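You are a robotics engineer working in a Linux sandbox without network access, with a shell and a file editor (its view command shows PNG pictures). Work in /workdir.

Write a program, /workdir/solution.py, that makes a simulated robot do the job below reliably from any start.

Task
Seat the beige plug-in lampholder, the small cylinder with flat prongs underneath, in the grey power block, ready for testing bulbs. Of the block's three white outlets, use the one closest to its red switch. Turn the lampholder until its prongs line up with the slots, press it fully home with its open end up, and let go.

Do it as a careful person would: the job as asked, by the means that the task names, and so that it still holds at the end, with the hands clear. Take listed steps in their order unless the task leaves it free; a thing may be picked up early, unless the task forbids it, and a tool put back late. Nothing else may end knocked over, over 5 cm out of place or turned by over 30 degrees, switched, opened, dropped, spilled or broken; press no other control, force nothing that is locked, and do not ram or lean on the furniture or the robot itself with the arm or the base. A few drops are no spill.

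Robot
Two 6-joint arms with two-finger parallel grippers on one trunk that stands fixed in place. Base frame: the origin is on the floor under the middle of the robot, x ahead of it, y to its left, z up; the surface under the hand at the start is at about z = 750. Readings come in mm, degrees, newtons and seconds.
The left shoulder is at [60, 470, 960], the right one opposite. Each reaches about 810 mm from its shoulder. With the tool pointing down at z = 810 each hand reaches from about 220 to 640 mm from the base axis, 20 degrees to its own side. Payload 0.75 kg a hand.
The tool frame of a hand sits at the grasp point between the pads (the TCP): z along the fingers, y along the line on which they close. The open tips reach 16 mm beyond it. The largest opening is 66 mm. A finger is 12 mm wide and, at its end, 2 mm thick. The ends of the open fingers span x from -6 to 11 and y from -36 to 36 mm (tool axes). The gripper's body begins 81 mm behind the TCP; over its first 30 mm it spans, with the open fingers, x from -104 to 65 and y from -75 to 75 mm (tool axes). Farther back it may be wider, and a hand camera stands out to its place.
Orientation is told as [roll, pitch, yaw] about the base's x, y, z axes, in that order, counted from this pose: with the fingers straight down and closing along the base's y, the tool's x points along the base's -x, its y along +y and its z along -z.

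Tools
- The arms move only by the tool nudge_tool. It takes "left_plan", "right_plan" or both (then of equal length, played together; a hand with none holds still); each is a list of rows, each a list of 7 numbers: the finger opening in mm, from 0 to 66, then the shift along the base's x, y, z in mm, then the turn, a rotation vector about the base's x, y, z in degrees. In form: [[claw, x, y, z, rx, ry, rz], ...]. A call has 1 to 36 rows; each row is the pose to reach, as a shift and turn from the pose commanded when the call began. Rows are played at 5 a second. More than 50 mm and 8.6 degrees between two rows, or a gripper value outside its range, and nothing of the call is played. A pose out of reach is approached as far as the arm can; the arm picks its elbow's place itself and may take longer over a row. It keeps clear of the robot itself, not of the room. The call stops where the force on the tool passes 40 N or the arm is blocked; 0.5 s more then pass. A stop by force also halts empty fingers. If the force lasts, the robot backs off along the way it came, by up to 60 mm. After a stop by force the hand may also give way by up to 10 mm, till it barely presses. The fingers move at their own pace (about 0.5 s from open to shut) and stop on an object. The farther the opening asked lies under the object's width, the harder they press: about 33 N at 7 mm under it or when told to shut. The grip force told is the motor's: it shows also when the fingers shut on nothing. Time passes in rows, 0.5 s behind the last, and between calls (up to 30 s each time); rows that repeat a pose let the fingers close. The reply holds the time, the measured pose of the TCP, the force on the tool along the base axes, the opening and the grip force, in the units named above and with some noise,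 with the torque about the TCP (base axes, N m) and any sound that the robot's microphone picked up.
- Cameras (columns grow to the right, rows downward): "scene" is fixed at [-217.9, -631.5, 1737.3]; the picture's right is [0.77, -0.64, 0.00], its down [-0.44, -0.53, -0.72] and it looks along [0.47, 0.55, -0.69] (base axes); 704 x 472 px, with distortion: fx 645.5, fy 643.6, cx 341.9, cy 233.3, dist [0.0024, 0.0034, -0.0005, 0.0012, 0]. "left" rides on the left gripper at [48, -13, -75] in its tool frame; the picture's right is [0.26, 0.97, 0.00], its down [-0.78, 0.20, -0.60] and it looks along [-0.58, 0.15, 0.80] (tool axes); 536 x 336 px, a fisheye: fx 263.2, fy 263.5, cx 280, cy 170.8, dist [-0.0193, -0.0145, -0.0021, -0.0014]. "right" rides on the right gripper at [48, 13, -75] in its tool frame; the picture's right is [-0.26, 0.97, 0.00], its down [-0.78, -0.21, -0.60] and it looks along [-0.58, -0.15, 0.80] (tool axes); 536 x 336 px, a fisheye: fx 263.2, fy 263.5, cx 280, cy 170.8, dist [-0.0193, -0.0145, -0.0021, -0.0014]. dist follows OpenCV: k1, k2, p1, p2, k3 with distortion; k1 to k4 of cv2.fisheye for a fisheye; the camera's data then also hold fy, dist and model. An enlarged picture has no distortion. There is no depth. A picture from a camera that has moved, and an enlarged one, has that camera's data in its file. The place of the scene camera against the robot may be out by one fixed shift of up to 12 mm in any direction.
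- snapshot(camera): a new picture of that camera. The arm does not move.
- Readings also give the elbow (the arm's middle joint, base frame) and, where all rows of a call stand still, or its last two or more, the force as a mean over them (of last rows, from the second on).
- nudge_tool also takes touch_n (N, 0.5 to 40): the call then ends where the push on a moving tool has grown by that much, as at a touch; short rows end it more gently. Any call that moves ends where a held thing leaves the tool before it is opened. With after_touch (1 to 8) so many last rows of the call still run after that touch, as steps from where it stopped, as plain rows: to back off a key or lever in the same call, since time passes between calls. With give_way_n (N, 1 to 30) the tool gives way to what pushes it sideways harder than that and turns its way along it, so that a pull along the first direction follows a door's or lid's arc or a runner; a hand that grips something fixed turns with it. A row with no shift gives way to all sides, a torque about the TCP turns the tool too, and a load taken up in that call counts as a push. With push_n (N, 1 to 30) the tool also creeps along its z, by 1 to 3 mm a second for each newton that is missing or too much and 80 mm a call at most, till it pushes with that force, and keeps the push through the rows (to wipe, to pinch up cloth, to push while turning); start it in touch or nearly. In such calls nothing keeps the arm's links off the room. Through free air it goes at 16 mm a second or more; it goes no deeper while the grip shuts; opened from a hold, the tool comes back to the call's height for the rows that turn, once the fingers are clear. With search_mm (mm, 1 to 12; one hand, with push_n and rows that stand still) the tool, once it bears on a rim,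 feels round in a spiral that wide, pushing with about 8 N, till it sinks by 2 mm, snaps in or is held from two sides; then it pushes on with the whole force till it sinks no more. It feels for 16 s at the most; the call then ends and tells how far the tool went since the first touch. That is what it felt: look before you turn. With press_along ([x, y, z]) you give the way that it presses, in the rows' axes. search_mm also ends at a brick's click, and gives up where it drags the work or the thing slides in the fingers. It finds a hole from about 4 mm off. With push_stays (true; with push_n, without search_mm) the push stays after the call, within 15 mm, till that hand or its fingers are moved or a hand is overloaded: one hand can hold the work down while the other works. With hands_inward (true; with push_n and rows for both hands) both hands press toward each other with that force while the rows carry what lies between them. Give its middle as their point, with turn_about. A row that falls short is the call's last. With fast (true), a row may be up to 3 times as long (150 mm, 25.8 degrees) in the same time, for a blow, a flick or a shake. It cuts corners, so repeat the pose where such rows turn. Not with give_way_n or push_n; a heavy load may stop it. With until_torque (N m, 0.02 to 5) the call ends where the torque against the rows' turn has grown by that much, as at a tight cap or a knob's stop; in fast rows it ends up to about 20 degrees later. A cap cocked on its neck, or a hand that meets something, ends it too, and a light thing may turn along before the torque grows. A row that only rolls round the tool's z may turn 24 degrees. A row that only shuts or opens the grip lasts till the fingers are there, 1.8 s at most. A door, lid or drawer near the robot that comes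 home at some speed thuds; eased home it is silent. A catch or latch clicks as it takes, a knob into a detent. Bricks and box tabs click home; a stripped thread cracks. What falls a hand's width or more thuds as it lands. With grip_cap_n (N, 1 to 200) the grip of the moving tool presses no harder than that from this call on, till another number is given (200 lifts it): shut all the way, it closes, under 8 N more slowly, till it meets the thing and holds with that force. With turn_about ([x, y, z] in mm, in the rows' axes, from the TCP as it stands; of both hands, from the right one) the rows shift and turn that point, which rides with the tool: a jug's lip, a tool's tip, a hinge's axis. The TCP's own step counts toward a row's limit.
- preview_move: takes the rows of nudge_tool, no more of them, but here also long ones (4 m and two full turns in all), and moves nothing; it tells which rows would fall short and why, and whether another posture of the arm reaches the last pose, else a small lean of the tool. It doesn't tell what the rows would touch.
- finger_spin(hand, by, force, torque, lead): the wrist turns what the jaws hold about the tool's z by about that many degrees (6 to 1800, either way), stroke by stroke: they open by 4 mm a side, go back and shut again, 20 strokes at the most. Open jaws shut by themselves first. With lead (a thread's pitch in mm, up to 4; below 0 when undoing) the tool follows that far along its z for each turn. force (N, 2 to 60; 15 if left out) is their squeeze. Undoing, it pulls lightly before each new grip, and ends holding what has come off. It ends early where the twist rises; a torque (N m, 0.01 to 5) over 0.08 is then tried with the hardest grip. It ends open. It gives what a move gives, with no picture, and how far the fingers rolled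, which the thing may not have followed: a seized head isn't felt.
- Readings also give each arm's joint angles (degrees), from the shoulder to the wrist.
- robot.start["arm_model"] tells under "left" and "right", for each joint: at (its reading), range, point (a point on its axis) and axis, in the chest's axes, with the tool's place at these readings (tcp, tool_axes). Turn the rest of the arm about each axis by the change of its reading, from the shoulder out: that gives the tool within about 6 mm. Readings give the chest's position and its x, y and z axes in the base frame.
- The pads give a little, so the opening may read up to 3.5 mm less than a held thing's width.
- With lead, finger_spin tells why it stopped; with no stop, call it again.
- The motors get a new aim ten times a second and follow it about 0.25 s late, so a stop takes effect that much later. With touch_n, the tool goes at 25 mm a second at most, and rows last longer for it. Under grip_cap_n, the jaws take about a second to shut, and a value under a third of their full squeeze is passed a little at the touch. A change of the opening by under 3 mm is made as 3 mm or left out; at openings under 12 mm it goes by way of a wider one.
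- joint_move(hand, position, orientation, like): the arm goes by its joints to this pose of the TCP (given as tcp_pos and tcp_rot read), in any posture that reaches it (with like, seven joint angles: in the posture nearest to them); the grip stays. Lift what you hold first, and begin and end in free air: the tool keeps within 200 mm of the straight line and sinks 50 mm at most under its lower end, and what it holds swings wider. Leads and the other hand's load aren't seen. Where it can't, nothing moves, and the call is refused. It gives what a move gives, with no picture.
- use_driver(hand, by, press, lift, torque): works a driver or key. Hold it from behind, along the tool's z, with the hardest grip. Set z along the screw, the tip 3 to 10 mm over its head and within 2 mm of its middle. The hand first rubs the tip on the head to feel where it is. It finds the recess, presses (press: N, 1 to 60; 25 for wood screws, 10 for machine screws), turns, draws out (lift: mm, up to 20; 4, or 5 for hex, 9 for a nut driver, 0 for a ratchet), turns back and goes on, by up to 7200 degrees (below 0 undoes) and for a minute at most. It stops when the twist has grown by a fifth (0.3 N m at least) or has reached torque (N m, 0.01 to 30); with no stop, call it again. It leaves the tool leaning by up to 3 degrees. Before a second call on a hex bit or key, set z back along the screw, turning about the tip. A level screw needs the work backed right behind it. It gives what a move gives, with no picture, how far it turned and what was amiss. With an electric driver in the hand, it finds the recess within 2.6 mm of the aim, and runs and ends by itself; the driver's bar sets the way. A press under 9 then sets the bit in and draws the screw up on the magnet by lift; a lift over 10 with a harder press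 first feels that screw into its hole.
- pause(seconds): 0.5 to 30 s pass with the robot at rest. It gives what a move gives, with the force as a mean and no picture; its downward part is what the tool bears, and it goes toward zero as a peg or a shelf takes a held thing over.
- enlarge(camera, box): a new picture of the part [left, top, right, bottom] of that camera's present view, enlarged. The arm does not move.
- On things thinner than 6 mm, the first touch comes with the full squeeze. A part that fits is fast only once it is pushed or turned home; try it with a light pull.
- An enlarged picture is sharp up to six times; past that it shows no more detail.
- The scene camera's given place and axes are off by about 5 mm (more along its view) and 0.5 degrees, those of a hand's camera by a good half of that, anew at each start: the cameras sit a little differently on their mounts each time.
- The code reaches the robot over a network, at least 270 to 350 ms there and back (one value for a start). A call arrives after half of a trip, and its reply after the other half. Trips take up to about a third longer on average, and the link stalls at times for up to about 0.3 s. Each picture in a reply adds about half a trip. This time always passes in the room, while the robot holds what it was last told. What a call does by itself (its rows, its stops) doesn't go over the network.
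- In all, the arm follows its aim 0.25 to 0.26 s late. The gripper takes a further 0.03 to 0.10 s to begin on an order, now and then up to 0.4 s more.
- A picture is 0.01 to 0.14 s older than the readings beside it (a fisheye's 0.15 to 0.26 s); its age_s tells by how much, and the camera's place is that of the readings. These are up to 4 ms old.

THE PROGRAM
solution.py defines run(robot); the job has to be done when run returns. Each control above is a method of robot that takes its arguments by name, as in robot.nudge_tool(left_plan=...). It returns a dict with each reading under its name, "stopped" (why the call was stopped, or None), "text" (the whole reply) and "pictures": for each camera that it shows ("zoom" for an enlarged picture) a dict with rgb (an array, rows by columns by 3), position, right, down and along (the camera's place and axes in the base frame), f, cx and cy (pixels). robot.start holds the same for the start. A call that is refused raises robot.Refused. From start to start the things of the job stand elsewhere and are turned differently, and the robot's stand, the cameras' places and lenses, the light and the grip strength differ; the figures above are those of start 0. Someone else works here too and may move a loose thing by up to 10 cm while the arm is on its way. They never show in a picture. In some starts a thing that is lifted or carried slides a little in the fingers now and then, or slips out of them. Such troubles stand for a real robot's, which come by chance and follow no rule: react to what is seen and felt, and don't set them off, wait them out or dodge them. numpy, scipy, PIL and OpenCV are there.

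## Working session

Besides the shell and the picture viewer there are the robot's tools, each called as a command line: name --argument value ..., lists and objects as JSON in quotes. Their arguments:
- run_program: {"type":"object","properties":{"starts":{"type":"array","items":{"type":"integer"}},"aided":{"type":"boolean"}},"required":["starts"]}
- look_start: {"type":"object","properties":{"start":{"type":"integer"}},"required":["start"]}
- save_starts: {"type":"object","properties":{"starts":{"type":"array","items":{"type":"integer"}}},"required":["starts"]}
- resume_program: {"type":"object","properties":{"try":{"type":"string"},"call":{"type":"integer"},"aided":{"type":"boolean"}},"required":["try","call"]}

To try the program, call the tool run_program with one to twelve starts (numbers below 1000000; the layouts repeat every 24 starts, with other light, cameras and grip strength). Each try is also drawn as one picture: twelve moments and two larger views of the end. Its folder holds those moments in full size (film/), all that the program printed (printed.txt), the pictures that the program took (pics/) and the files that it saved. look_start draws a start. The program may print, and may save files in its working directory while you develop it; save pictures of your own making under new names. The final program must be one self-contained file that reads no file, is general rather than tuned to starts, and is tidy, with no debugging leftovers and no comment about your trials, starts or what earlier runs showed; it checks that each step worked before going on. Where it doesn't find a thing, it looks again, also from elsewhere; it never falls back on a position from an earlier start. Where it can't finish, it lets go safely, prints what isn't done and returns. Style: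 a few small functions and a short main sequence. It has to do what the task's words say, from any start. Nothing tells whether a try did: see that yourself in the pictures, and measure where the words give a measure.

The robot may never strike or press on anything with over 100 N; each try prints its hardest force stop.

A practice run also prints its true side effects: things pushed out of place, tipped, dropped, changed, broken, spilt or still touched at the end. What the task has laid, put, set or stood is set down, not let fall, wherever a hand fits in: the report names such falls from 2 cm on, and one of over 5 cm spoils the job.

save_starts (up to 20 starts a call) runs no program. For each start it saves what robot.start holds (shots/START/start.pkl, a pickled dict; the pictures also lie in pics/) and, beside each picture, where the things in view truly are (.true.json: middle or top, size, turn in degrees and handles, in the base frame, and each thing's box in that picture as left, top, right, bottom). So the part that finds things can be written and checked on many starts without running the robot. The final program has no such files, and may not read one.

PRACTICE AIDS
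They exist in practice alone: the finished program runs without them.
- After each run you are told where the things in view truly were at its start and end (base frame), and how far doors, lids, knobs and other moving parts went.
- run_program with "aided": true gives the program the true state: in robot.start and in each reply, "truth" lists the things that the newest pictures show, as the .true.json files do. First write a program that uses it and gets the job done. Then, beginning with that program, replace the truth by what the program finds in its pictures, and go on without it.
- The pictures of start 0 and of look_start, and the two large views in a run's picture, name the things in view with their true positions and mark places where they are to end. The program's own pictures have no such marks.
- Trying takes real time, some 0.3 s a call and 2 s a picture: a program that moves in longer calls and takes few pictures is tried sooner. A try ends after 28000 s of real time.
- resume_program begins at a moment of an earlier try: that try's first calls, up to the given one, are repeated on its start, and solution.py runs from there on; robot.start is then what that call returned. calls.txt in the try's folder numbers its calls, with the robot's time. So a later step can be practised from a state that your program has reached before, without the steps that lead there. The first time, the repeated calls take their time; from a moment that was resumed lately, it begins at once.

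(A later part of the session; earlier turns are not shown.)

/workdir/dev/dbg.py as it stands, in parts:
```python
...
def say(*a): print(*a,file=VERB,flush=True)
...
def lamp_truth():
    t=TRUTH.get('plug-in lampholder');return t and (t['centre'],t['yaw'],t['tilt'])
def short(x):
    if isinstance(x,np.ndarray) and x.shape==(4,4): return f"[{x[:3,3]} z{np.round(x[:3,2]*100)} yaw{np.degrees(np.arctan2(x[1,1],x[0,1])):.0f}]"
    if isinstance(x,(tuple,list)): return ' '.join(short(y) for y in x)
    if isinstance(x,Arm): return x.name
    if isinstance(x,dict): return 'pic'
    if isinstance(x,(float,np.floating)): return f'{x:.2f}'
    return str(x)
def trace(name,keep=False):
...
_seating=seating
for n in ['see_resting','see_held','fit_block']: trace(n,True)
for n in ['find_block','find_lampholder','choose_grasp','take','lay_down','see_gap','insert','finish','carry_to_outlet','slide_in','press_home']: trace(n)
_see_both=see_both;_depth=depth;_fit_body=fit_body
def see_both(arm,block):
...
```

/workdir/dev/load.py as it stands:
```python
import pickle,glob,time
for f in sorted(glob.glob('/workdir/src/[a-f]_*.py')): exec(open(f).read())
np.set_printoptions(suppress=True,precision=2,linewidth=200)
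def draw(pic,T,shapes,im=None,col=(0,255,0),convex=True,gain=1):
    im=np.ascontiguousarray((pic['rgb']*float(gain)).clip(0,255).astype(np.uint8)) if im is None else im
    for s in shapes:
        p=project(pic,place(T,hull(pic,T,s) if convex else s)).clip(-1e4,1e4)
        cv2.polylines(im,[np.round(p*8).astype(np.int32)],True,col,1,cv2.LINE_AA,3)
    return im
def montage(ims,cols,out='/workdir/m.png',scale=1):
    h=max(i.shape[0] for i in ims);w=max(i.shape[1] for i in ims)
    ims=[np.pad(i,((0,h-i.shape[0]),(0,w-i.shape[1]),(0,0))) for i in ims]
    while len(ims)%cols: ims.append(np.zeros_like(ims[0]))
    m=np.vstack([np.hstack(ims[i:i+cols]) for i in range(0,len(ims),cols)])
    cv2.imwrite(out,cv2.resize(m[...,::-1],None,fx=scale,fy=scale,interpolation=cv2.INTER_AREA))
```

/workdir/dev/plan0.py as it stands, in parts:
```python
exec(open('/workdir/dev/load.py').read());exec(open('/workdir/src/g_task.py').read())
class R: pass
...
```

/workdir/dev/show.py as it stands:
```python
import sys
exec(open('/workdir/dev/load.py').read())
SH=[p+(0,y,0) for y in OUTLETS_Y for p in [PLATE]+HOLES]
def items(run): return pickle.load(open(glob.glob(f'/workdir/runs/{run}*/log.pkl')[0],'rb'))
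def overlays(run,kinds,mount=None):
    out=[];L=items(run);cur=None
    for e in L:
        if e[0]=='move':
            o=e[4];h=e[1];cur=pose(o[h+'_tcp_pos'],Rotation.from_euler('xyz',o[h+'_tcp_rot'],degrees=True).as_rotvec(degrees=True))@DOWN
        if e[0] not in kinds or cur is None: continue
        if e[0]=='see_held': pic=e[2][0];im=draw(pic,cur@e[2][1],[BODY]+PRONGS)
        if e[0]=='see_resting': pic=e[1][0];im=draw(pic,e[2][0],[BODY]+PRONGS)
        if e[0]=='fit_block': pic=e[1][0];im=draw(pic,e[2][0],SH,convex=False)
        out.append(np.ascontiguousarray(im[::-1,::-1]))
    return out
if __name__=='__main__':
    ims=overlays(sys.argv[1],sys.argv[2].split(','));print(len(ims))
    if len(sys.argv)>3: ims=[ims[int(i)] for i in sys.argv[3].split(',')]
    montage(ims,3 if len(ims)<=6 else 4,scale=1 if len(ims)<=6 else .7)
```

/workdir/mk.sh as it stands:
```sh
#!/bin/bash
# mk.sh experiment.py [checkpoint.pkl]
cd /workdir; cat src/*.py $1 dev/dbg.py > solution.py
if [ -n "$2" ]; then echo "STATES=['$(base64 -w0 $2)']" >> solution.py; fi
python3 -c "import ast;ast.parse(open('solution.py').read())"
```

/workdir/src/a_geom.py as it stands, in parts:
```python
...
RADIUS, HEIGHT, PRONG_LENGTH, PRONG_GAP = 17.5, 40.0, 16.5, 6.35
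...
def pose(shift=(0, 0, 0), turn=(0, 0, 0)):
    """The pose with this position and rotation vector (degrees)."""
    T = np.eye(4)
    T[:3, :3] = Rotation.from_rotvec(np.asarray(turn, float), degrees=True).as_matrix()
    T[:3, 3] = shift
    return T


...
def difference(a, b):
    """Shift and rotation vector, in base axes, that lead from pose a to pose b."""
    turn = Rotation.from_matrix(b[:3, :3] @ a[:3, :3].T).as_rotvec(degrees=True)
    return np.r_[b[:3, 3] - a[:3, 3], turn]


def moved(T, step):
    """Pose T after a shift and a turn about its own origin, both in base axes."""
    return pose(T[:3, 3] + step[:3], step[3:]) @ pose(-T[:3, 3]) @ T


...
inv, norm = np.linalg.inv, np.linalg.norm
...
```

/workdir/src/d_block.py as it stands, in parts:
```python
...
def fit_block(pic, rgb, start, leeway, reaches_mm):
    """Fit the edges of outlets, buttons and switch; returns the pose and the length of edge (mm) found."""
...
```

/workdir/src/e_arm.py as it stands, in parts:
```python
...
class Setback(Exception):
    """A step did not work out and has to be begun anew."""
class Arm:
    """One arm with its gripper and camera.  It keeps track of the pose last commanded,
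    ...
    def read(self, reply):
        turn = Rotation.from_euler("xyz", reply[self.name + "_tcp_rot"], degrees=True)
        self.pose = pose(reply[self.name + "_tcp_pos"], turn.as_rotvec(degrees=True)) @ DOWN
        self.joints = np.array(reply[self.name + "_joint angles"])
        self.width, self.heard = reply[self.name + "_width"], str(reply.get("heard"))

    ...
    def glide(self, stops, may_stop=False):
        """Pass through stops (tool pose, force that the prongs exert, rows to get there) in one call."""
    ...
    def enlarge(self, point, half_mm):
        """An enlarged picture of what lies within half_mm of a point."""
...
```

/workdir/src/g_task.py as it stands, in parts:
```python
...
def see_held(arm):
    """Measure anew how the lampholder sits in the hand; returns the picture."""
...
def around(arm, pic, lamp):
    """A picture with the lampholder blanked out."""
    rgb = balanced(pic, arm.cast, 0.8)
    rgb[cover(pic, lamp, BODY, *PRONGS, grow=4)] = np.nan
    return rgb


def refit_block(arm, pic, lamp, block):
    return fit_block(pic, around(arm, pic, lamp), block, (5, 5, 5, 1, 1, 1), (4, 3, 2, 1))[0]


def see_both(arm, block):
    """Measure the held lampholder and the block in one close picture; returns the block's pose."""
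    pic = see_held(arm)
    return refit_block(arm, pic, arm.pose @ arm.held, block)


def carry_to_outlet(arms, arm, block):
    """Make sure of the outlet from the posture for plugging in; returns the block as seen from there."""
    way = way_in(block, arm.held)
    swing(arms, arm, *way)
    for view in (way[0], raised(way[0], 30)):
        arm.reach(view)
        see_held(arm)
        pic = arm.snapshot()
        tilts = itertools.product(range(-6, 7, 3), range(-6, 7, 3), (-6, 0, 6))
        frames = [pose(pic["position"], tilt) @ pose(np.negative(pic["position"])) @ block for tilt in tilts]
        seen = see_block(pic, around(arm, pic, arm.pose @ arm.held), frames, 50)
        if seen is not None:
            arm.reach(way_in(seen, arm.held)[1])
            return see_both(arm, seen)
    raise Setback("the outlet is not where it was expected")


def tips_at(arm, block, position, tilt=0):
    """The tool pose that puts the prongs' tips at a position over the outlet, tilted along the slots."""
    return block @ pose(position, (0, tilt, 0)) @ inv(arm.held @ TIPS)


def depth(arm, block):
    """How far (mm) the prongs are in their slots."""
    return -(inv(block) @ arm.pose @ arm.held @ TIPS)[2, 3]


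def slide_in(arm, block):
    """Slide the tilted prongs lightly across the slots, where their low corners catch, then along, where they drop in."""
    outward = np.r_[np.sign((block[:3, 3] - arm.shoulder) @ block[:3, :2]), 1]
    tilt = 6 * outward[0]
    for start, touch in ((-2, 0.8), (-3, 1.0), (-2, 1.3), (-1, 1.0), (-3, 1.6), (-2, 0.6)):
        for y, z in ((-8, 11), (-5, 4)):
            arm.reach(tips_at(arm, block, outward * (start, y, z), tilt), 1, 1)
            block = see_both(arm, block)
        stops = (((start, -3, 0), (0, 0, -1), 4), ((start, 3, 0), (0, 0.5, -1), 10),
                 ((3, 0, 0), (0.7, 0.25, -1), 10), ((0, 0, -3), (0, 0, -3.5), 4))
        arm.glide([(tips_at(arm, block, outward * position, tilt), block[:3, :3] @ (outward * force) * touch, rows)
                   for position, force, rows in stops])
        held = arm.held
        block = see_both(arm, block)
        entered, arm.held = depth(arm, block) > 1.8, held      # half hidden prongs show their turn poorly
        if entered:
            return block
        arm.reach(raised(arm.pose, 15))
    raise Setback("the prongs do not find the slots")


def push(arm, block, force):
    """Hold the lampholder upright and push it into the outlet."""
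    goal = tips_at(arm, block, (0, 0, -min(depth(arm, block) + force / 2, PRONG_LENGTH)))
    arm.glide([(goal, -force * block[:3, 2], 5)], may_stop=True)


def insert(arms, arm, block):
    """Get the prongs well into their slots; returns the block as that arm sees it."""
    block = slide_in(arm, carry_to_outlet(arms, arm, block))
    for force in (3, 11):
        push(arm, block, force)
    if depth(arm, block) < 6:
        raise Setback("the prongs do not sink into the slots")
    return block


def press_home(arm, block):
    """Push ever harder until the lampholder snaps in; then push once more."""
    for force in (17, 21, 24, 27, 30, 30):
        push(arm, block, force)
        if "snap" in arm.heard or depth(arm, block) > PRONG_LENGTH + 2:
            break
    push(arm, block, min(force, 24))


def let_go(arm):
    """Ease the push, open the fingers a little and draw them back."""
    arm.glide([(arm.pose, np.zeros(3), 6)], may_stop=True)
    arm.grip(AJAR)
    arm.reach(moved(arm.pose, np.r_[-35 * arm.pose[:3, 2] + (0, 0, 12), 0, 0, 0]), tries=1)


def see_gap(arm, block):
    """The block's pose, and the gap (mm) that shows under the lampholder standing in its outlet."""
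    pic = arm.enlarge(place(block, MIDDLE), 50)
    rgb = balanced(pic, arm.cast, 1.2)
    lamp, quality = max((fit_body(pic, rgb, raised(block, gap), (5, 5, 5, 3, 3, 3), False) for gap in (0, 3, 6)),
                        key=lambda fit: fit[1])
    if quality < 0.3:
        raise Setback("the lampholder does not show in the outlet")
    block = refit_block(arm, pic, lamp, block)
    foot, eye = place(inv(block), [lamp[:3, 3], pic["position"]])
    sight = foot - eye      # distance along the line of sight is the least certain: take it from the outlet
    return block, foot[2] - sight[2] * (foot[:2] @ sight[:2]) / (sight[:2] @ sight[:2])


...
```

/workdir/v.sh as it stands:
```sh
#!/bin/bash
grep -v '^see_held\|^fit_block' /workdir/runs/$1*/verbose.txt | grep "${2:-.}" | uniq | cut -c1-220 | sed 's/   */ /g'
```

View /workdir/m.png

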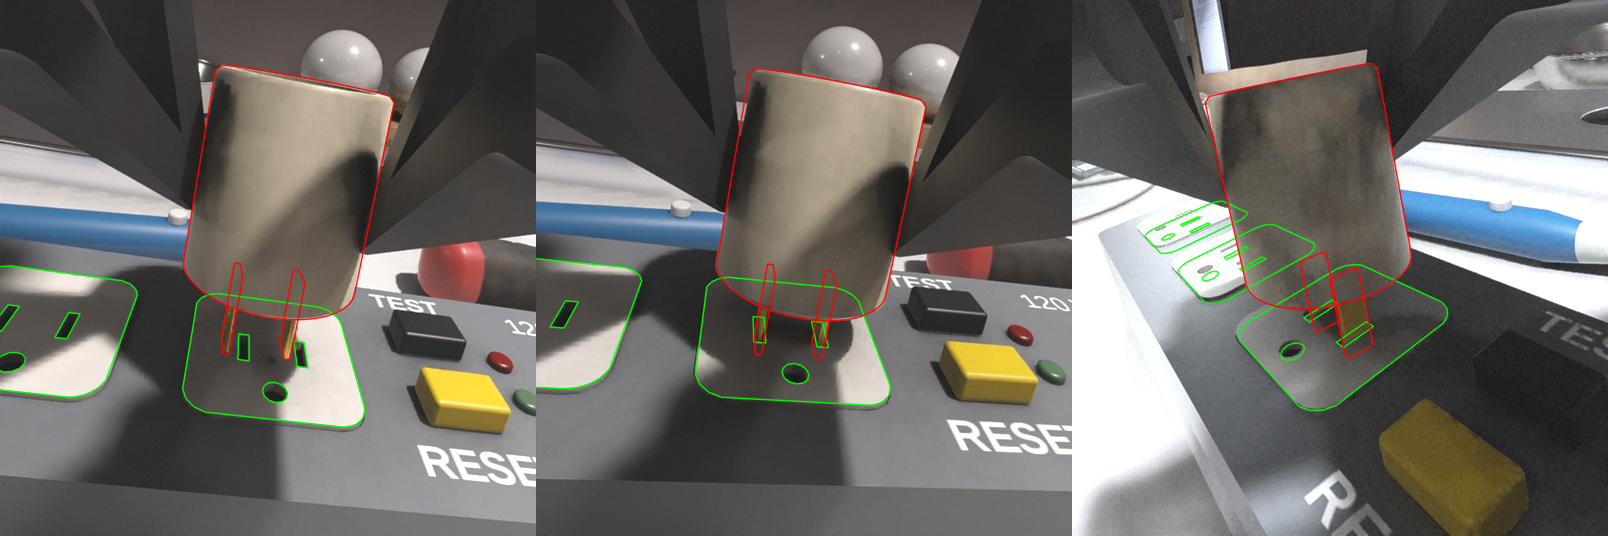

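```bash
cd /workdir && python3 - <<'E'
s=open('src/g_task.py').read()
i=s.index('def refit_block');j=s.index('def carry_to_outlet')
s=s[:i]+'''def see_both(arm, block):
    """Measure the hovering lampholder and the block in one close picture; returns the block's pose."""
    pic = see_held(arm)
    rgb, leeway = around(arm, pic, arm.pose @ arm.held), (5, 5, 5, 2, 2, 2)
    fits = [fit_block(pic, rgb, moved(block, np.r_[0, 0, 0, turn]), leeway, (4, 3, 2, 1))
            for turn in itertools.product((-3, 0, 3), repeat=3)]
    best, _ = max(fits, key=lambda fit: fit[1] - 8 * norm(difference(block, fit[0])[3:]))
    return fit_block(pic, rgb, best, leeway, (1, 1))[0]


def see_outlet(arm, block):
    """Measure anew where the outlet is; with the lampholder on it, too little shows to tell its turn."""
    lamp = arm.pose @ arm.held
    pic = arm.enlarge(lamp[:3, 3], 45)
    return fit_block(pic, around(arm, pic, lamp), block, (4, 4, 4, 0.1, 0.1, 0.1), (4, 3, 2, 1))[0]


'''+s[j:]
s=s.replace('''        held = arm.held
        block = see_both(arm, block)
        entered, arm.held = depth(arm, block) > 1.8, held      # half hidden prongs show their turn poorly
        if entered:
''','''        block = see_outlet(arm, block)
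        if depth(arm, block) > 1.8:
''')
i=s.index('def push');j=s.index('def let_go')
s=s[:i]+'''def push(arm, block, force):
    """Hold the lampholder upright and push it into the outlet; returns the block as seen afterwards."""
    goal = tips_at(arm, block, (0, 0, -min(depth(arm, block) + force / 2, PRONG_LENGTH)))
    arm.glide([(goal, -force * block[:3, 2], 5)], may_stop=True)
    return see_outlet(arm, block)


def insert(arms, arm, block):
    """Get the prongs well into their slots; returns the block as that arm sees it."""
    block = slide_in(arm, carry_to_outlet(arms, arm, block))
    for force in (3, 11):
        block = push(arm, block, force)
    if depth(arm, block) < 6:
        raise Setback("the prongs do not sink into the slots")
    return block


def press_home(arm, block):
    """Push ever harder until the lampholder snaps in; then push once more."""
    for force in (17, 21, 24, 27, 30, 30):
        block = push(arm, block, force)
        if "snap" in arm.heard or depth(arm, block) > PRONG_LENGTH + 2:
            break
    return push(arm, block, force + 3)


'''+s[j:]
s=s.replace("        press_home(arm, block)\n","        block = press_home(arm, block)\n")
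s=s.replace("    block = refit_block(arm, pic, lamp, block)\n","    block = fit_block(pic, around(arm, pic, lamp), block, (4, 4, 4, 0.3, 0.3, 0.3), (4, 3, 2, 1))[0]\n")
open('src/g_task.py','w').write(s)
s=open('dev/dbg.py').read()
s=s.replace("for n in ['see_resting','see_held','fit_block']: trace(n,True)","for n in ['see_resting','see_held']: trace(n,True)")
s=s.replace("_see_both=see_both;","""PICS=[]
_enl=Arm.enlarge
def enl(arm,*a):
    p=_enl(arm,*a);PICS.append(p);return p
Arm.enlarge=enl
def keepblock(name):
    f=globals()[name]
    def g(*a):
        r=f(*a);T=r[0] if isinstance(r,tuple) else r
        pic=a[0] if name=='see_block' else PICS[-1]
        if T is not None: LOG.append(('fit_block',[pic,a[1] if name!='see_block' else T],(T,0),lamp_truth()))
        say('fit_block',name,short(T));return r
    globals()[name]=g
for n in ['see_both','see_outlet','see_gap','see_block']: keepblock(n)
_see_both=see_both;""")
open('dev/dbg.py','w').write(s)
E
./mk.sh /dev/null; ./v.sh 026_start4 | head -90 | cut -c1-170
```

```text
 1 joint l 1.5 step None -> [351.3, 328.0, 1021.9] [0.3, 1.7, -19.8] F [12.5, -6.6, 5.6] w 66.1 
 2 joint r 2.8 step None -> [328.3, -80.9, 1003.8] [-0.8, 15.3, 14.7] F [-17.0, -20.1, -9.7] w 66.1 
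find_block [[480.4 -44.6 790. ] z[ 0. -0. 100.] yaw89]
 4 joint r 5.2 step None -> [328.7, -80.6, 1003.8] [-0.7, 15.4, 14.8] F [-15.2, -17.8, -7.1] w 66.1 
see_resting [[596.8 174.4 726.5] z[-49. 87. -0.] yaw-151] 0.05 355.14 truth ([348.0, 67.0, 778.0], 150.0, 0)
 7 joint r 8.4 step None -> [351.7, -327.4, 1020.5] [-0.2, 1.9, 19.9] F [14.4, 7.9, 4.1] w 66.1 
 8 joint l 10.3 step None -> [330.2, 113.1, 1004.0] [0.6, 15.5, -14.6] F [-15.7, 17.2, -8.7] w 66.1 
see_resting [[616.1 151.4 735.7] z[-24. 97. 0.] yaw-166] 0.08 -41.31 truth ([348.0, 67.0, 778.0], 150.0, 0)
see_resting [[356.3 72.4 770.5] z[ -5. -3. 100.] yaw88] 0.78 0.00 truth ([348.0, 67.0, 778.0], 150.0, 0)
find_lampholder [[356.3 72.4 770.5] z[ -5. -3. 100.] yaw88] False
choose_grasp left [[357.9 76.1 794.5] z[-31. -74. -60.] yaw-23] False take 23.92 seat -7.24
 12 joint l 15.6 step None -> [387.2, 155.5, 897.7] [-4.1, -52.6, -109.6] F [15.9, -6.7, -5.2] w 66.1 
 13 nudge l 17.6 step [ 66. 1.9 0.8 -64.5 -0.2 -0.4 0.4] -> [390.8, 155.3, 848.9] [0.4, -52.7, -112.7] F [3.7, -1.4, 5.5] w 66.1 
see_resting [[332.1 73.7 749.4] z[ -0. -1. 100.] yaw155] 0.82 -26.93 truth ([348.0, 67.0, 778.0], 150.0, 0)
see_resting [[333.2 76. 750.8] z[ -2. -5. 100.] yaw155] 0.78 -7.74 truth ([348.0, 67.0, 778.0], 150.0, 0)
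 16 nudge l 21.1 step [ 66. -39.8 -33.5 -46. 2.6 -0.8 -0.4] -> [353.4, 123.5, 802.9] [0.1, -50.3, -112.8] F [3.8, -0.3, 5.3] w 66.1 
see_resting [[302.2 102.4 757.7] z[62. 78. 3.] yaw138] 0.77 0.00 truth ([331.0, 118.0, 768.0], 145.0, 90)
choose_grasp left [[319.4 124.6 771.5] z[ 7. -5. -100.] yaw141] True take 20.49 seat -9.00
 18 nudge l 23.9 step [66. 8.9 21.3 44.2 0. 0. 0. ] -> [358.5, 142.8, 833.0] [-2.2, -50.0, -111.0] F [11.3, -7.8, -8.2] w 66.1 
 19 nudge l 25.7 step [66. 0. 0. 82. 0. 0. 0.] -> [356.1, 146.0, 910.8] [-3.8, -49.7, -109.7] F [-2.7, 0.5, -9.2] w 66.1 
 20 joint l 29.5 step None -> [343.3, 178.1, 895.8] [-2.0, -0.2, 51.3] F [-0.4, 1.8, -7.7] w 66.1 
 21 nudge l 31.3 step [ 66. -0.5 -0.8 -57.8 -0.1 -0.3 -0.1] -> [347.9, 172.0, 856.0] [-4.9, -0.2, 51.4] F [4.1, -2.0, 6.1] w 66.1 
see_resting [[339. 123.3 770. ] z[-61. -79. 1.] yaw142] 0.83 121.14 truth ([331.0, 118.0, 768.0], 145.0, 90)
see_resting [[350.1 95.5 698.4] z[-45. 89. -0.] yaw-153] 0.24 0.00 truth ([331.0, 118.0, 768.0], 145.0, 90)
take SETBACK the lampholder is no longer where it was
 24 nudge l 34.6 step [66. -2.1 1.5 54.9 0. 0. 0. ] -> [341.0, 176.8, 893.4] [-2.6, -0.7, 51.3] F [-1.1, 2.3, -10.5] w 66.1 
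 25 nudge l 35.8 step [66. 0. 0. 21.6 0. 0. 0. ] -> [341.1, 176.9, 915.1] [-2.6, -0.7, 51.4] F [-0.8, 0.9, -9.0] w 66.1 
 26 joint l 38.0 step None -> [352.3, 328.1, 1020.7] [0.3, 1.2, -19.8] F [13.7, -7.1, 2.3] w 66.1 
 27 joint r 40.0 step None -> [330.2, -82.3, 1004.3] [-0.5, 15.5, 14.9] F [-17.4, -22.4, -9.1] w 66.1 
find_block [[480.8 -44.6 790. ] z[ 0. 0. 100.] yaw89]
 29 joint r 42.5 step None -> [330.5, -81.7, 1004.1] [-0.5, 15.5, 14.9] F [-14.5, -18.5, -7.6] w 66.1 
see_resting [[571.9 189. 742.7] z[-30. -95. 0.] yaw163] 0.05 -27.17 truth ([331.0, 118.0, 768.0], 145.0, 90)
 32 joint r 45.7 step None -> [351.3, -327.4, 1020.6] [0.1, 2.1, 19.9] F [14.0, 8.6, 5.0] w 66.1 
 33 joint l 47.6 step None -> [330.7, 112.4, 1003.3] [0.6, 15.4, -14.6] F [-14.5, 17.7, -7.3] w 66.1 
see_resting [[347.3 132.2 772.6] z[-59. -81. 1.] yaw144] 0.88 84.41 truth ([331.0, 118.0, 768.0], 145.0, 90)
find_lampholder [[347.3 132.2 772.6] z[-59. -81. 1.] yaw144] True
choose_grasp left [[330.9 109.5 771.5] z[ 36. 48. -80.] yaw-36] True take 11.20 seat 12.16
 36 joint l 51.2 step None -> [297.7, 66.6, 912.6] [0.6, 36.9, -124.7] F [2.0, -5.4, 5.9] w 66.1 
 37 nudge l 53.0 step [ 66. -0.7 -1.1 -57.2 -0.3 -0.3 -0.2] -> [297.9, 64.8, 855.0] [0.7, 36.9, -125.4] F [2.2, -4.7, 4.7] w 66.1 
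see_resting [[344.7 120.2 781.1] z[-61. -79. -0.] yaw142] 0.88 21.03 truth ([331.0, 118.0, 768.0], 145.0, 90)
see_resting [[344.7 120.2 780.9] z[-61. -79. -1.] yaw142] 0.88 44.17 truth ([331.0, 118.0, 768.0], 145.0, 90)
 40 nudge l 55.9 step [66. 19.8 13.2 -6. -1.5 -1.1 -1.3] -> [312.9, 81.6, 831.9] [0.9, 37.9, -126.9] F [6.6, -21.5, -5.5] w 66.1 
see_resting [[343.4 120. 779.5] z[-61. -79. -0.] yaw142] 0.84 50.55 truth ([331.0, 118.0, 768.0], 145.0, 90)
 42 nudge l 58.5 step [ 49. 6.4 14.6 -44.6 1.5 1. -0.3] -> [320.8, 92.1, 805.1] [1.6, 36.9, -126.6] F [1.8, -5.3, 5.1] w 49.0 
see_resting [[341.5 119.9 777.7] z[-62. -78. 1.] yaw142] 0.71 49.91 truth ([331.0, 118.0, 768.0], 145.0, 90)
 44 nudge l 60.8 step [ 49. 3.1 6.2 -23.3 -0.5 0.6 -0.9] -> [324.0, 97.9, 781.0] [1.1, 36.3, -127.8] F [1.4, -5.6, 4.4] w 49.0 
see_resting [[340. 119.6 777.9] z[-62. -78. -2.] yaw141] 0.63 30.30 truth ([331.0, 118.0, 768.0], 145.0, 90)
 46 nudge l 63.5 step [0. 0. 0. 0. 0. 0. 0.] -> [324.1, 98.6, 780.0] [1.0, 36.3, -127.9] F [0.3, -2.7, 5.4] w 34.3 
 47 nudge l 65.5 step [ 0. 0. 0. 70. 0. 0. 0.] -> [322.5, 104.9, 831.4] [-1.3, 37.5, -129.3] F [2.0, -5.5, -8.3] w 34.3 
take left
 49 nudge l 67.9 step [ 0. 0. 0. 83.6 0. 0. 0. ] -> [324.8, 102.0, 914.2] [-1.7, 37.7, -129.5] F [-0.1, 2.4, -9.0] w 34.3 
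 50 joint l 69.6 step None -> [252.3, -10.6, 903.2] [7.5, -6.9, -130.0] F [7.0, -19.1, -1.3] w 34.3 
 51 joint l 71.3 step None -> [239.9, -104.6, 921.5] [15.0, -41.3, -116.3] F [0.8, -5.1, 6.4] w 34.3 
 56 joint l 74.2 step None -> [265.9, -85.7, 917.1] [-17.7, -37.0, -70.4] F [-10.1, 17.1, -1.7] w 34.3 
 57 joint l 75.7 step None -> [293.5, -66.8, 923.8] [-35.2, -17.8, -36.1] F [-12.0, 15.3, -1.4] w 34.3 
 58 joint l 77.2 step None -> [318.7, -44.7, 923.1] [-36.8, 6.8, -9.4] F [-13.1, 15.7, -1.3] w 33.9 
 59 joint l 78.6 step None -> [343.0, -20.2, 923.2] [-24.5, 27.9, 21.1] F [-15.2, 15.5, -2.3] w 33.9 
 60 joint l 80.0 step None -> [363.9, 8.8, 905.6] [4.4, 35.7, 63.9] F [-17.1, 15.7, -2.2] w 33.9 
 61 nudge l 82.5 step [ 0. 1.8 0.5 -96.6 -0.4 -0.2 0.5] -> [367.2, 8.5, 814.5] [3.7, 36.4, 64.0] F [1.1, -0.8, 4.6] w 33.9 
 62 nudge l 84.1 step [ 0. 0. 0. -100. 0. 0. 0.] {'touch_n': 4} -> [366.6, 10.3, 802.6] [4.2, 36.0, 64.1] F [9.6, -10.1, -4.4] w 33.9 stopped in row 4 (left hand): the fo
 63 nudge l 85.9 step [49. 0. 0. 0. 0. 0. 0.] -> [365.2, 10.9, 802.8] [5.0, 36.0, 64.8] F [3.7, -5.3, -4.1] w 49.0 
 64 nudge l 87.7 step [49. 9.8 14.8 49.2 0. 0. 0. ] -> [373.3, 26.2, 838.6] [7.0, 35.8, 66.2] F [-0.8, -1.0, -7.6] w 49.0 
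 65 nudge l 89.5 step [66. 0. 0. 76.4 0. 0. 0. ] -> [376.0, 25.0, 915.3] [7.0, 35.5, 66.0] F [-4.0, 2.3, -9.2] w 65.8 
lay_down None
 66 joint l 91.7 step None -> [352.8, 326.8, 1021.2] [0.0, 1.4, -19.6] F [13.6, -7.8, 2.3] w 65.8 
 67 joint r 93.7 step None -> [330.1, -82.7, 1003.6] [-0.8, 15.6, 15.0] F [-16.1, -22.5, -8.6] w 66.1 
find_block [[480. -44.7 790. ] z[ -0. 0. 100.] yaw89]
 69 joint r 96.5 step None -> [330.5, -82.1, 1004.3] [-0.7, 15.5, 15.0] F [-13.8, -18.8, -6.9] w 66.1 
see_resting [[358.5 0.3 776.3] z[43. 90. -1.] yaw154] 0.31 77.58 truth ([372.0, 9.0, 768.0], -24.0, 90)
see_resting [[599.8 172.9 728. ] z[-57. 82. 1.] yaw-144] 0.05 374.41 truth ([372.0, 9.0, 768.0], -24.0, 90)
 73 joint r 100.8 step None -> [351.5, -327.5, 1020.8] [0.1, 2.0, 19.8] F [14.4, 7.7, 5.3] w 66.1 
 74 joint l 102.6 step None -> [330.3, 112.9, 1003.7] [0.6, 15.7, -15.1] F [-15.2, 18.0, -8.1] w 65.8 
see_resting [[622.5 153. 727.4] z[-25. 97. 0.] yaw-166] 0.08 -38.07 truth ([372.0, 9.0, 768.0], -24.0, 90)
see_resting [[392.6 39.8 767.6] z[-45. -89. 1.] yaw154] 0.54 -59.70 truth ([372.0, 9.0, 768.0], -24.0, 90)
find_lampholder [[392.6 39.8 767.6] z[-45. -89. 1.] yaw154] False
choose_grasp left [[386.9 29.3 771.5] z[-16. -48. -86.] yaw153] False take 16.58 seat -110.07
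 78 joint l 107.0 step None -> [403.7, 81.5, 912.0] [-5.5, 29.4, 59.7] F [3.3, -1.9, 6.2] w 65.8 
 79 nudge l 108.9 step [ 66. 1.3 0.3 -55.7 -0.4 -0.2 0.3] -> [404.4, 82.4, 855.2] [-5.6, 29.7, 60.4] F [4.1, -4.0, 4.7] w 65.8 
see_resting [[363.2 0. 764.4] z[44. 90. 4.] yaw155] 0.75 27.56 truth ([372.0, 9.0, 768.0], -24.0, 90)
see_resting [[362.9 -0.1 763.3] z[45. 89. 6.] yaw155] 0.83 51.73 truth ([372.0, 9.0, 768.0], -24.0, 90)
choose_grasp left [[375.2 25. 771.5] z[-22. -56. -80.] yaw153] True take 9.78 seat 12.98
 82 nudge l 112.8 step [66. 4.8 14.3 50.9 0. 0. 0. ] -> [405.9, 98.6, 883.5] [-3.1, 29.4, 61.7] F [-2.3, 0.7, -8.6] w 65.8 
 83 nudge l 114.2 step [66. 0. 0. 31.5 0. 0. 0. ] -> [407.0, 97.9, 914.5] [-3.0, 29.5, 61.8] F [-3.1, 1.3, -9.3] w 65.8 
 84 joint l 115.4 step None -> [395.3, 79.2, 912.5] [-4.8, 36.2, 60.2] F [4.2, -2.1, 5.9] w 65.8 
 85 nudge l 117.2 step [ 66. -0.1 -1.5 -55.3 -0.4 -0.3 0.2] -> [394.7, 77.2, 857.6] [-5.7, 36.7, 60.0] F [4.6, -1.4, 5.7] w 65.8 
see_resting [[361.1 -0.7 763. ] z[44. 90. 3.] yaw154] 0.69 21.41 truth ([372.0, 9.0, 768.0], -24.0, 90)
see_resting [[361.2 0.2 763. ] z[45. 89. 6.] yaw155] 0.83 42.21 truth ([372.0, 9.0, 768.0], -24.0, 90)
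 88 nudge l 120.9 step [ 66. -12.7 -36.3 -33.4 3. -2.3 -0.4] -> [377.7, 45.2, 819.6] [-5.0, 33.3, 59.9] F [-12.2, 12.4, 2.9] w 65.8 
see_resting [[360.7 -3.6 765.1] z[46. 89. 7.] yaw155] 0.75 58.94 truth ([372.0, 9.0, 768.0], -24.0, 90)
 90 nudge l 123.3 step [ 49. -4.1 -18.2 -25.4 0. 0.1 0. ] -> [373.2, 27.4, 793.1] [-5.1, 33.1, 60.1] F [-11.6, 12.3, 5.9] w 49.0 
```

```bash
cd /workdir && sed -n 49,62p runs/026_start4/calls.txt | cut -c1-330; python3 dev/show.py 026_start4 see_resting 6,7; ./v.sh 026_start1 'see_resting\|choose\|SETBACK\|find_l' | head -50 | cut -c1-150
```

```text
49 67.9 s nudge_tool
50 69.6 s joint_move
51 71.3 s joint_move
52 74.2 s joint_move
53 75.7 s joint_move
54 77.2 s joint_move
55 78.6 s joint_move
56 80.0 s joint_move
57 82.5 s nudge_tool
58 84.1 s nudge_tool
59 85.9 s nudge_tool
60 87.7 s nudge_tool
61 89.5 s nudge_tool
62 91.7 s joint_move
26
see_resting [[239. -66.5 760.6] z[ -2. 4. 100.] yaw92] 0.86 0.00 truth ([225.0, -52.0, 778.0], 27.0, 0)
find_lampholder [[239. -66.5 760.6] z[ -2. 4. 100.] yaw92] False
choose_grasp right [[242.5 -68.3 794.5] z[-70. 38. -60.] yaw-118] False take 21.46 seat 2.98
see_resting [[223.4 -57.8 764.5] z[ 2. 3. 100.] yaw-122] 0.76 -12.94 truth ([225.0, -52.0, 778.0], 27.0, 0)
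see_resting [[221. -56.7 763.5] z[ 2. 5. 100.] yaw-151] 0.68 41.05 truth ([225.0, -52.0, 778.0], 27.0, 0)
see_resting [[218.5 -96.8 766.7] z[-53. 85. -3.] yaw-148] 0.55 164.31 truth ([215.0, -85.0, 768.0], 31.0, 90)
choose_grasp SETBACK no arm can reach the lampholder
take SETBACK no arm can reach the lampholder
see_resting [[ 228.4 -117.1 761.7] z[55. 84. -0.] yaw147] 0.15 -72.87 truth ([215.0, -85.0, 768.0], 31.0, 90)
see_resting [[567.2 100.7 797.5] z[85. 53. 0.] yaw-59] 0.02 113.84 truth ([215.0, -85.0, 768.0], 31.0, 90)
see_resting [[ 727. -130.1 797.2] z[-10. 100. -0.] yaw-174] 0.37 131.03 truth ([215.0, -85.0, 768.0], 31.0, 90)
see_resting [[758.3 297.2 777.8] z[-97. -26. -0.] yaw-75] 0.40 0.00 truth ([215.0, -85.0, 768.0], 31.0, 90)
see_resting [[554. 113.3 769.1] z[26. 96. -0.] yaw-14] 0.06 8.33 truth ([215.0, -85.0, 768.0], 31.0, 90)
see_resting [[ 519.8 -130.3 787.5] z[-86. 52. 0.] yaw-121] 0.01 -34.59 truth ([215.0, -85.0, 768.0], 31.0, 90)
see_resting [[579. 175. 694.2] z[-15. -99. -3.] yaw170] 0.10 -70.09 truth ([215.0, -85.0, 768.0], 31.0, 90)
see_resting [[ 497.1 -115.5 776.4] z[-90. -44. 1.] yaw-63] 0.02 -136.09 truth ([215.0, -85.0, 768.0], 31.0, 90)
see_resting [[617.4 128.3 752. ] z[-96. 29. -0.] yaw-107] 0.04 85.38 truth ([215.0, -85.0, 768.0], 31.0, 90)
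see_resting [[ 201.5 -122.5 794.3] z[-10. 99. 1.] yaw-174] 0.25 34.68 truth ([215.0, -85.0, 768.0], 31.0, 90)
see_resting [[556. 144.7 738.5] z[-53. 85. 0.] yaw-147] 0.04 27.36 truth ([215.0, -85.0, 768.0], 31.0, 90)
find_lampholder SETBACK the lampholder is nowhere to be seen
take SETBACK the lampholder is nowhere to be seen
see_resting [[215.7 -76.6 778.6] z[ 72. -70. -0.] yaw-134] 0.16 -25.79 truth ([215.0, -85.0, 768.0], 31.0, 90)
see_resting [[595.4 75.3 791.4] z[-46. 89. 3.] yaw-155] 0.02 -92.88 truth ([215.0, -85.0, 768.0], 31.0, 90)
see_resting [[758.9 297.7 777.1] z[-97. -26. -0.] yaw-75] 0.38 0.00 truth ([215.0, -85.0, 768.0], 31.0, 90)
see_resting [[ 723.1 -139.8 800.5] z[-11. 99. 1.] yaw-174] 0.39 126.17 truth ([215.0, -85.0, 768.0], 31.0, 90)
see_resting [[544.8 105.3 777.8] z[29. 96. -0.] yaw-16] 0.06 -6.29 truth ([215.0, -85.0, 768.0], 31.0, 90)
see_resting [[ 519.1 -105.5 768.9] z[ -0. 1. 100.] yaw101] 0.01 0.00 truth ([215.0, -85.0, 768.0], 31.0, 90)
see_resting [[576.9 175.4 696.9] z[-15. -99. -3.] yaw170] 0.10 -71.34 truth ([215.0, -85.0, 768.0], 31.0, 90)
see_resting [[ 493.6 -110.8 780.7] z[-90. -44. 0.] yaw-64] 0.02 -139.14 truth ([215.0, -85.0, 768.0], 31.0, 90)
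see_resting [[597. 110.6 773.1] z[-95. 30. -2.] yaw-107] 0.04 151.72 truth ([215.0, -85.0, 768.0], 31.0, 90)
see_resting [[ 202. -121.7 795. ] z[-12. 99. -0.] yaw-173] 0.25 27.79 truth ([215.0, -85.0, 768.0], 31.0, 90)
see_resting [[553.3 146.3 743.4] z[-56. 83. 0.] yaw-146] 0.04 18.81 truth ([215.0, -85.0, 768.0], 31.0, 90)
find_lampholder SETBACK the lampholder is nowhere to be seen
take SETBACK the lampholder is nowhere to be seen
see_resting [[615.1 107.8 767.6] z[-50. 86. 2.] yaw-151] 0.03 -99.10 truth ([215.0, -85.0, 768.0], 31.0, 90)
see_resting [[ 232.2 -103.5 762.8] z[-49. 87. -0.] yaw-151] 0.22 10.00 truth ([215.0, -85.0, 768.0], 31.0, 90)
see_resting [[759.1 298.5 777.1] z[-96. -26. -0.] yaw-75] 0.39 0.00 truth ([215.0, -85.0, 768.0], 31.0, 90)
see_resting [[ 724.9 -140.1 799.3] z[-11. 99. 1.] yaw-174] 0.37 123.78 truth ([215.0, -85.0, 768.0], 31.0, 90)
see_resting [[552.8 114. 770.1] z[27. 96. 0.] yaw164] 0.05 7.65 truth ([215.0, -85.0, 768.0], 31.0, 90)
see_resting [[ 519. -130.4 787.8] z[-86. 52. -0.] yaw-121] 0.01 -34.41 truth ([215.0, -85.0, 768.0], 31.0, 90)
see_resting [[576.3 175.5 697.3] z[-15. -99. -3.] yaw170] 0.10 -71.50 truth ([215.0, -85.0, 768.0], 31.0, 90)
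see_resting [[ 491. -100.5 793.1] z[-99. -14. -0.] yaw-82] 0.02 -100.07 truth ([215.0, -85.0, 768.0], 31.0, 90)
see_resting [[618.2 129.2 751.5] z[-96. 28. 0.] yaw-106] 0.04 87.61 truth ([215.0, -85.0, 768.0], 31.0, 90)
see_resting [[ 201.8 -122.8 793.9] z[-12. 99. -0.] yaw-173] 0.26 26.75 truth ([215.0, -85.0, 768.0], 31.0, 90)
see_resting [[557.9 149.8 732.3] z[-100. 4. -0.] yaw-92] 0.04 -19.10 truth ([215.0, -85.0, 768.0], 31.0, 90)
find_lampholder SETBACK the lampholder is nowhere to be seen
take SETBACK the lampholder is nowhere to be seen
see_resting [[593.1 73.3 794.2] z[-46. 89. 3.] yaw-155] 0.02 -92.97 truth ([215.0, -85.0, 768.0], 31.0, 90)
see_resting [[ 232.8 -105.5 762.8] z[-49. 87. 1.] yaw-151] 0.26 31.75 truth ([215.0, -85.0, 768.0], 31.0, 90)
see_resting [[758.9 297.5 777.3] z[-97. -24. 0.] yaw-76] 0.38 0.00 truth ([215.0, -85.0, 768.0], 31.0, 90)
```

View /workdir/m.png

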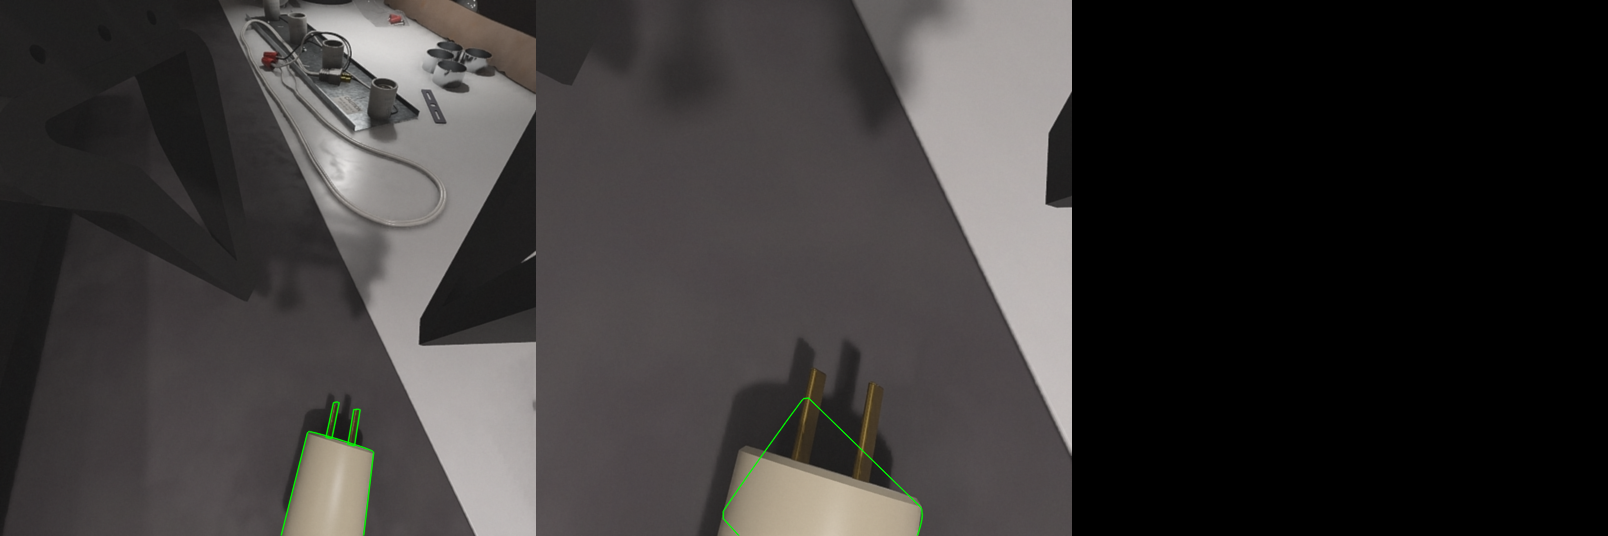

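```bash
cd /workdir && python3 dev/show.py 026_start1 see_resting 3,4,13,16,27,38 && cp m.png m1.png; ls runs/026_start1/film
```

```text
65
00_0s.png
01_18s.png
02_39s.png
03_49s.png
04_69s.png
05_87s.png
06_107s.png
07_127s.png
08_153s.png
09_173s.png
10_205s.png
11_241s.png
```

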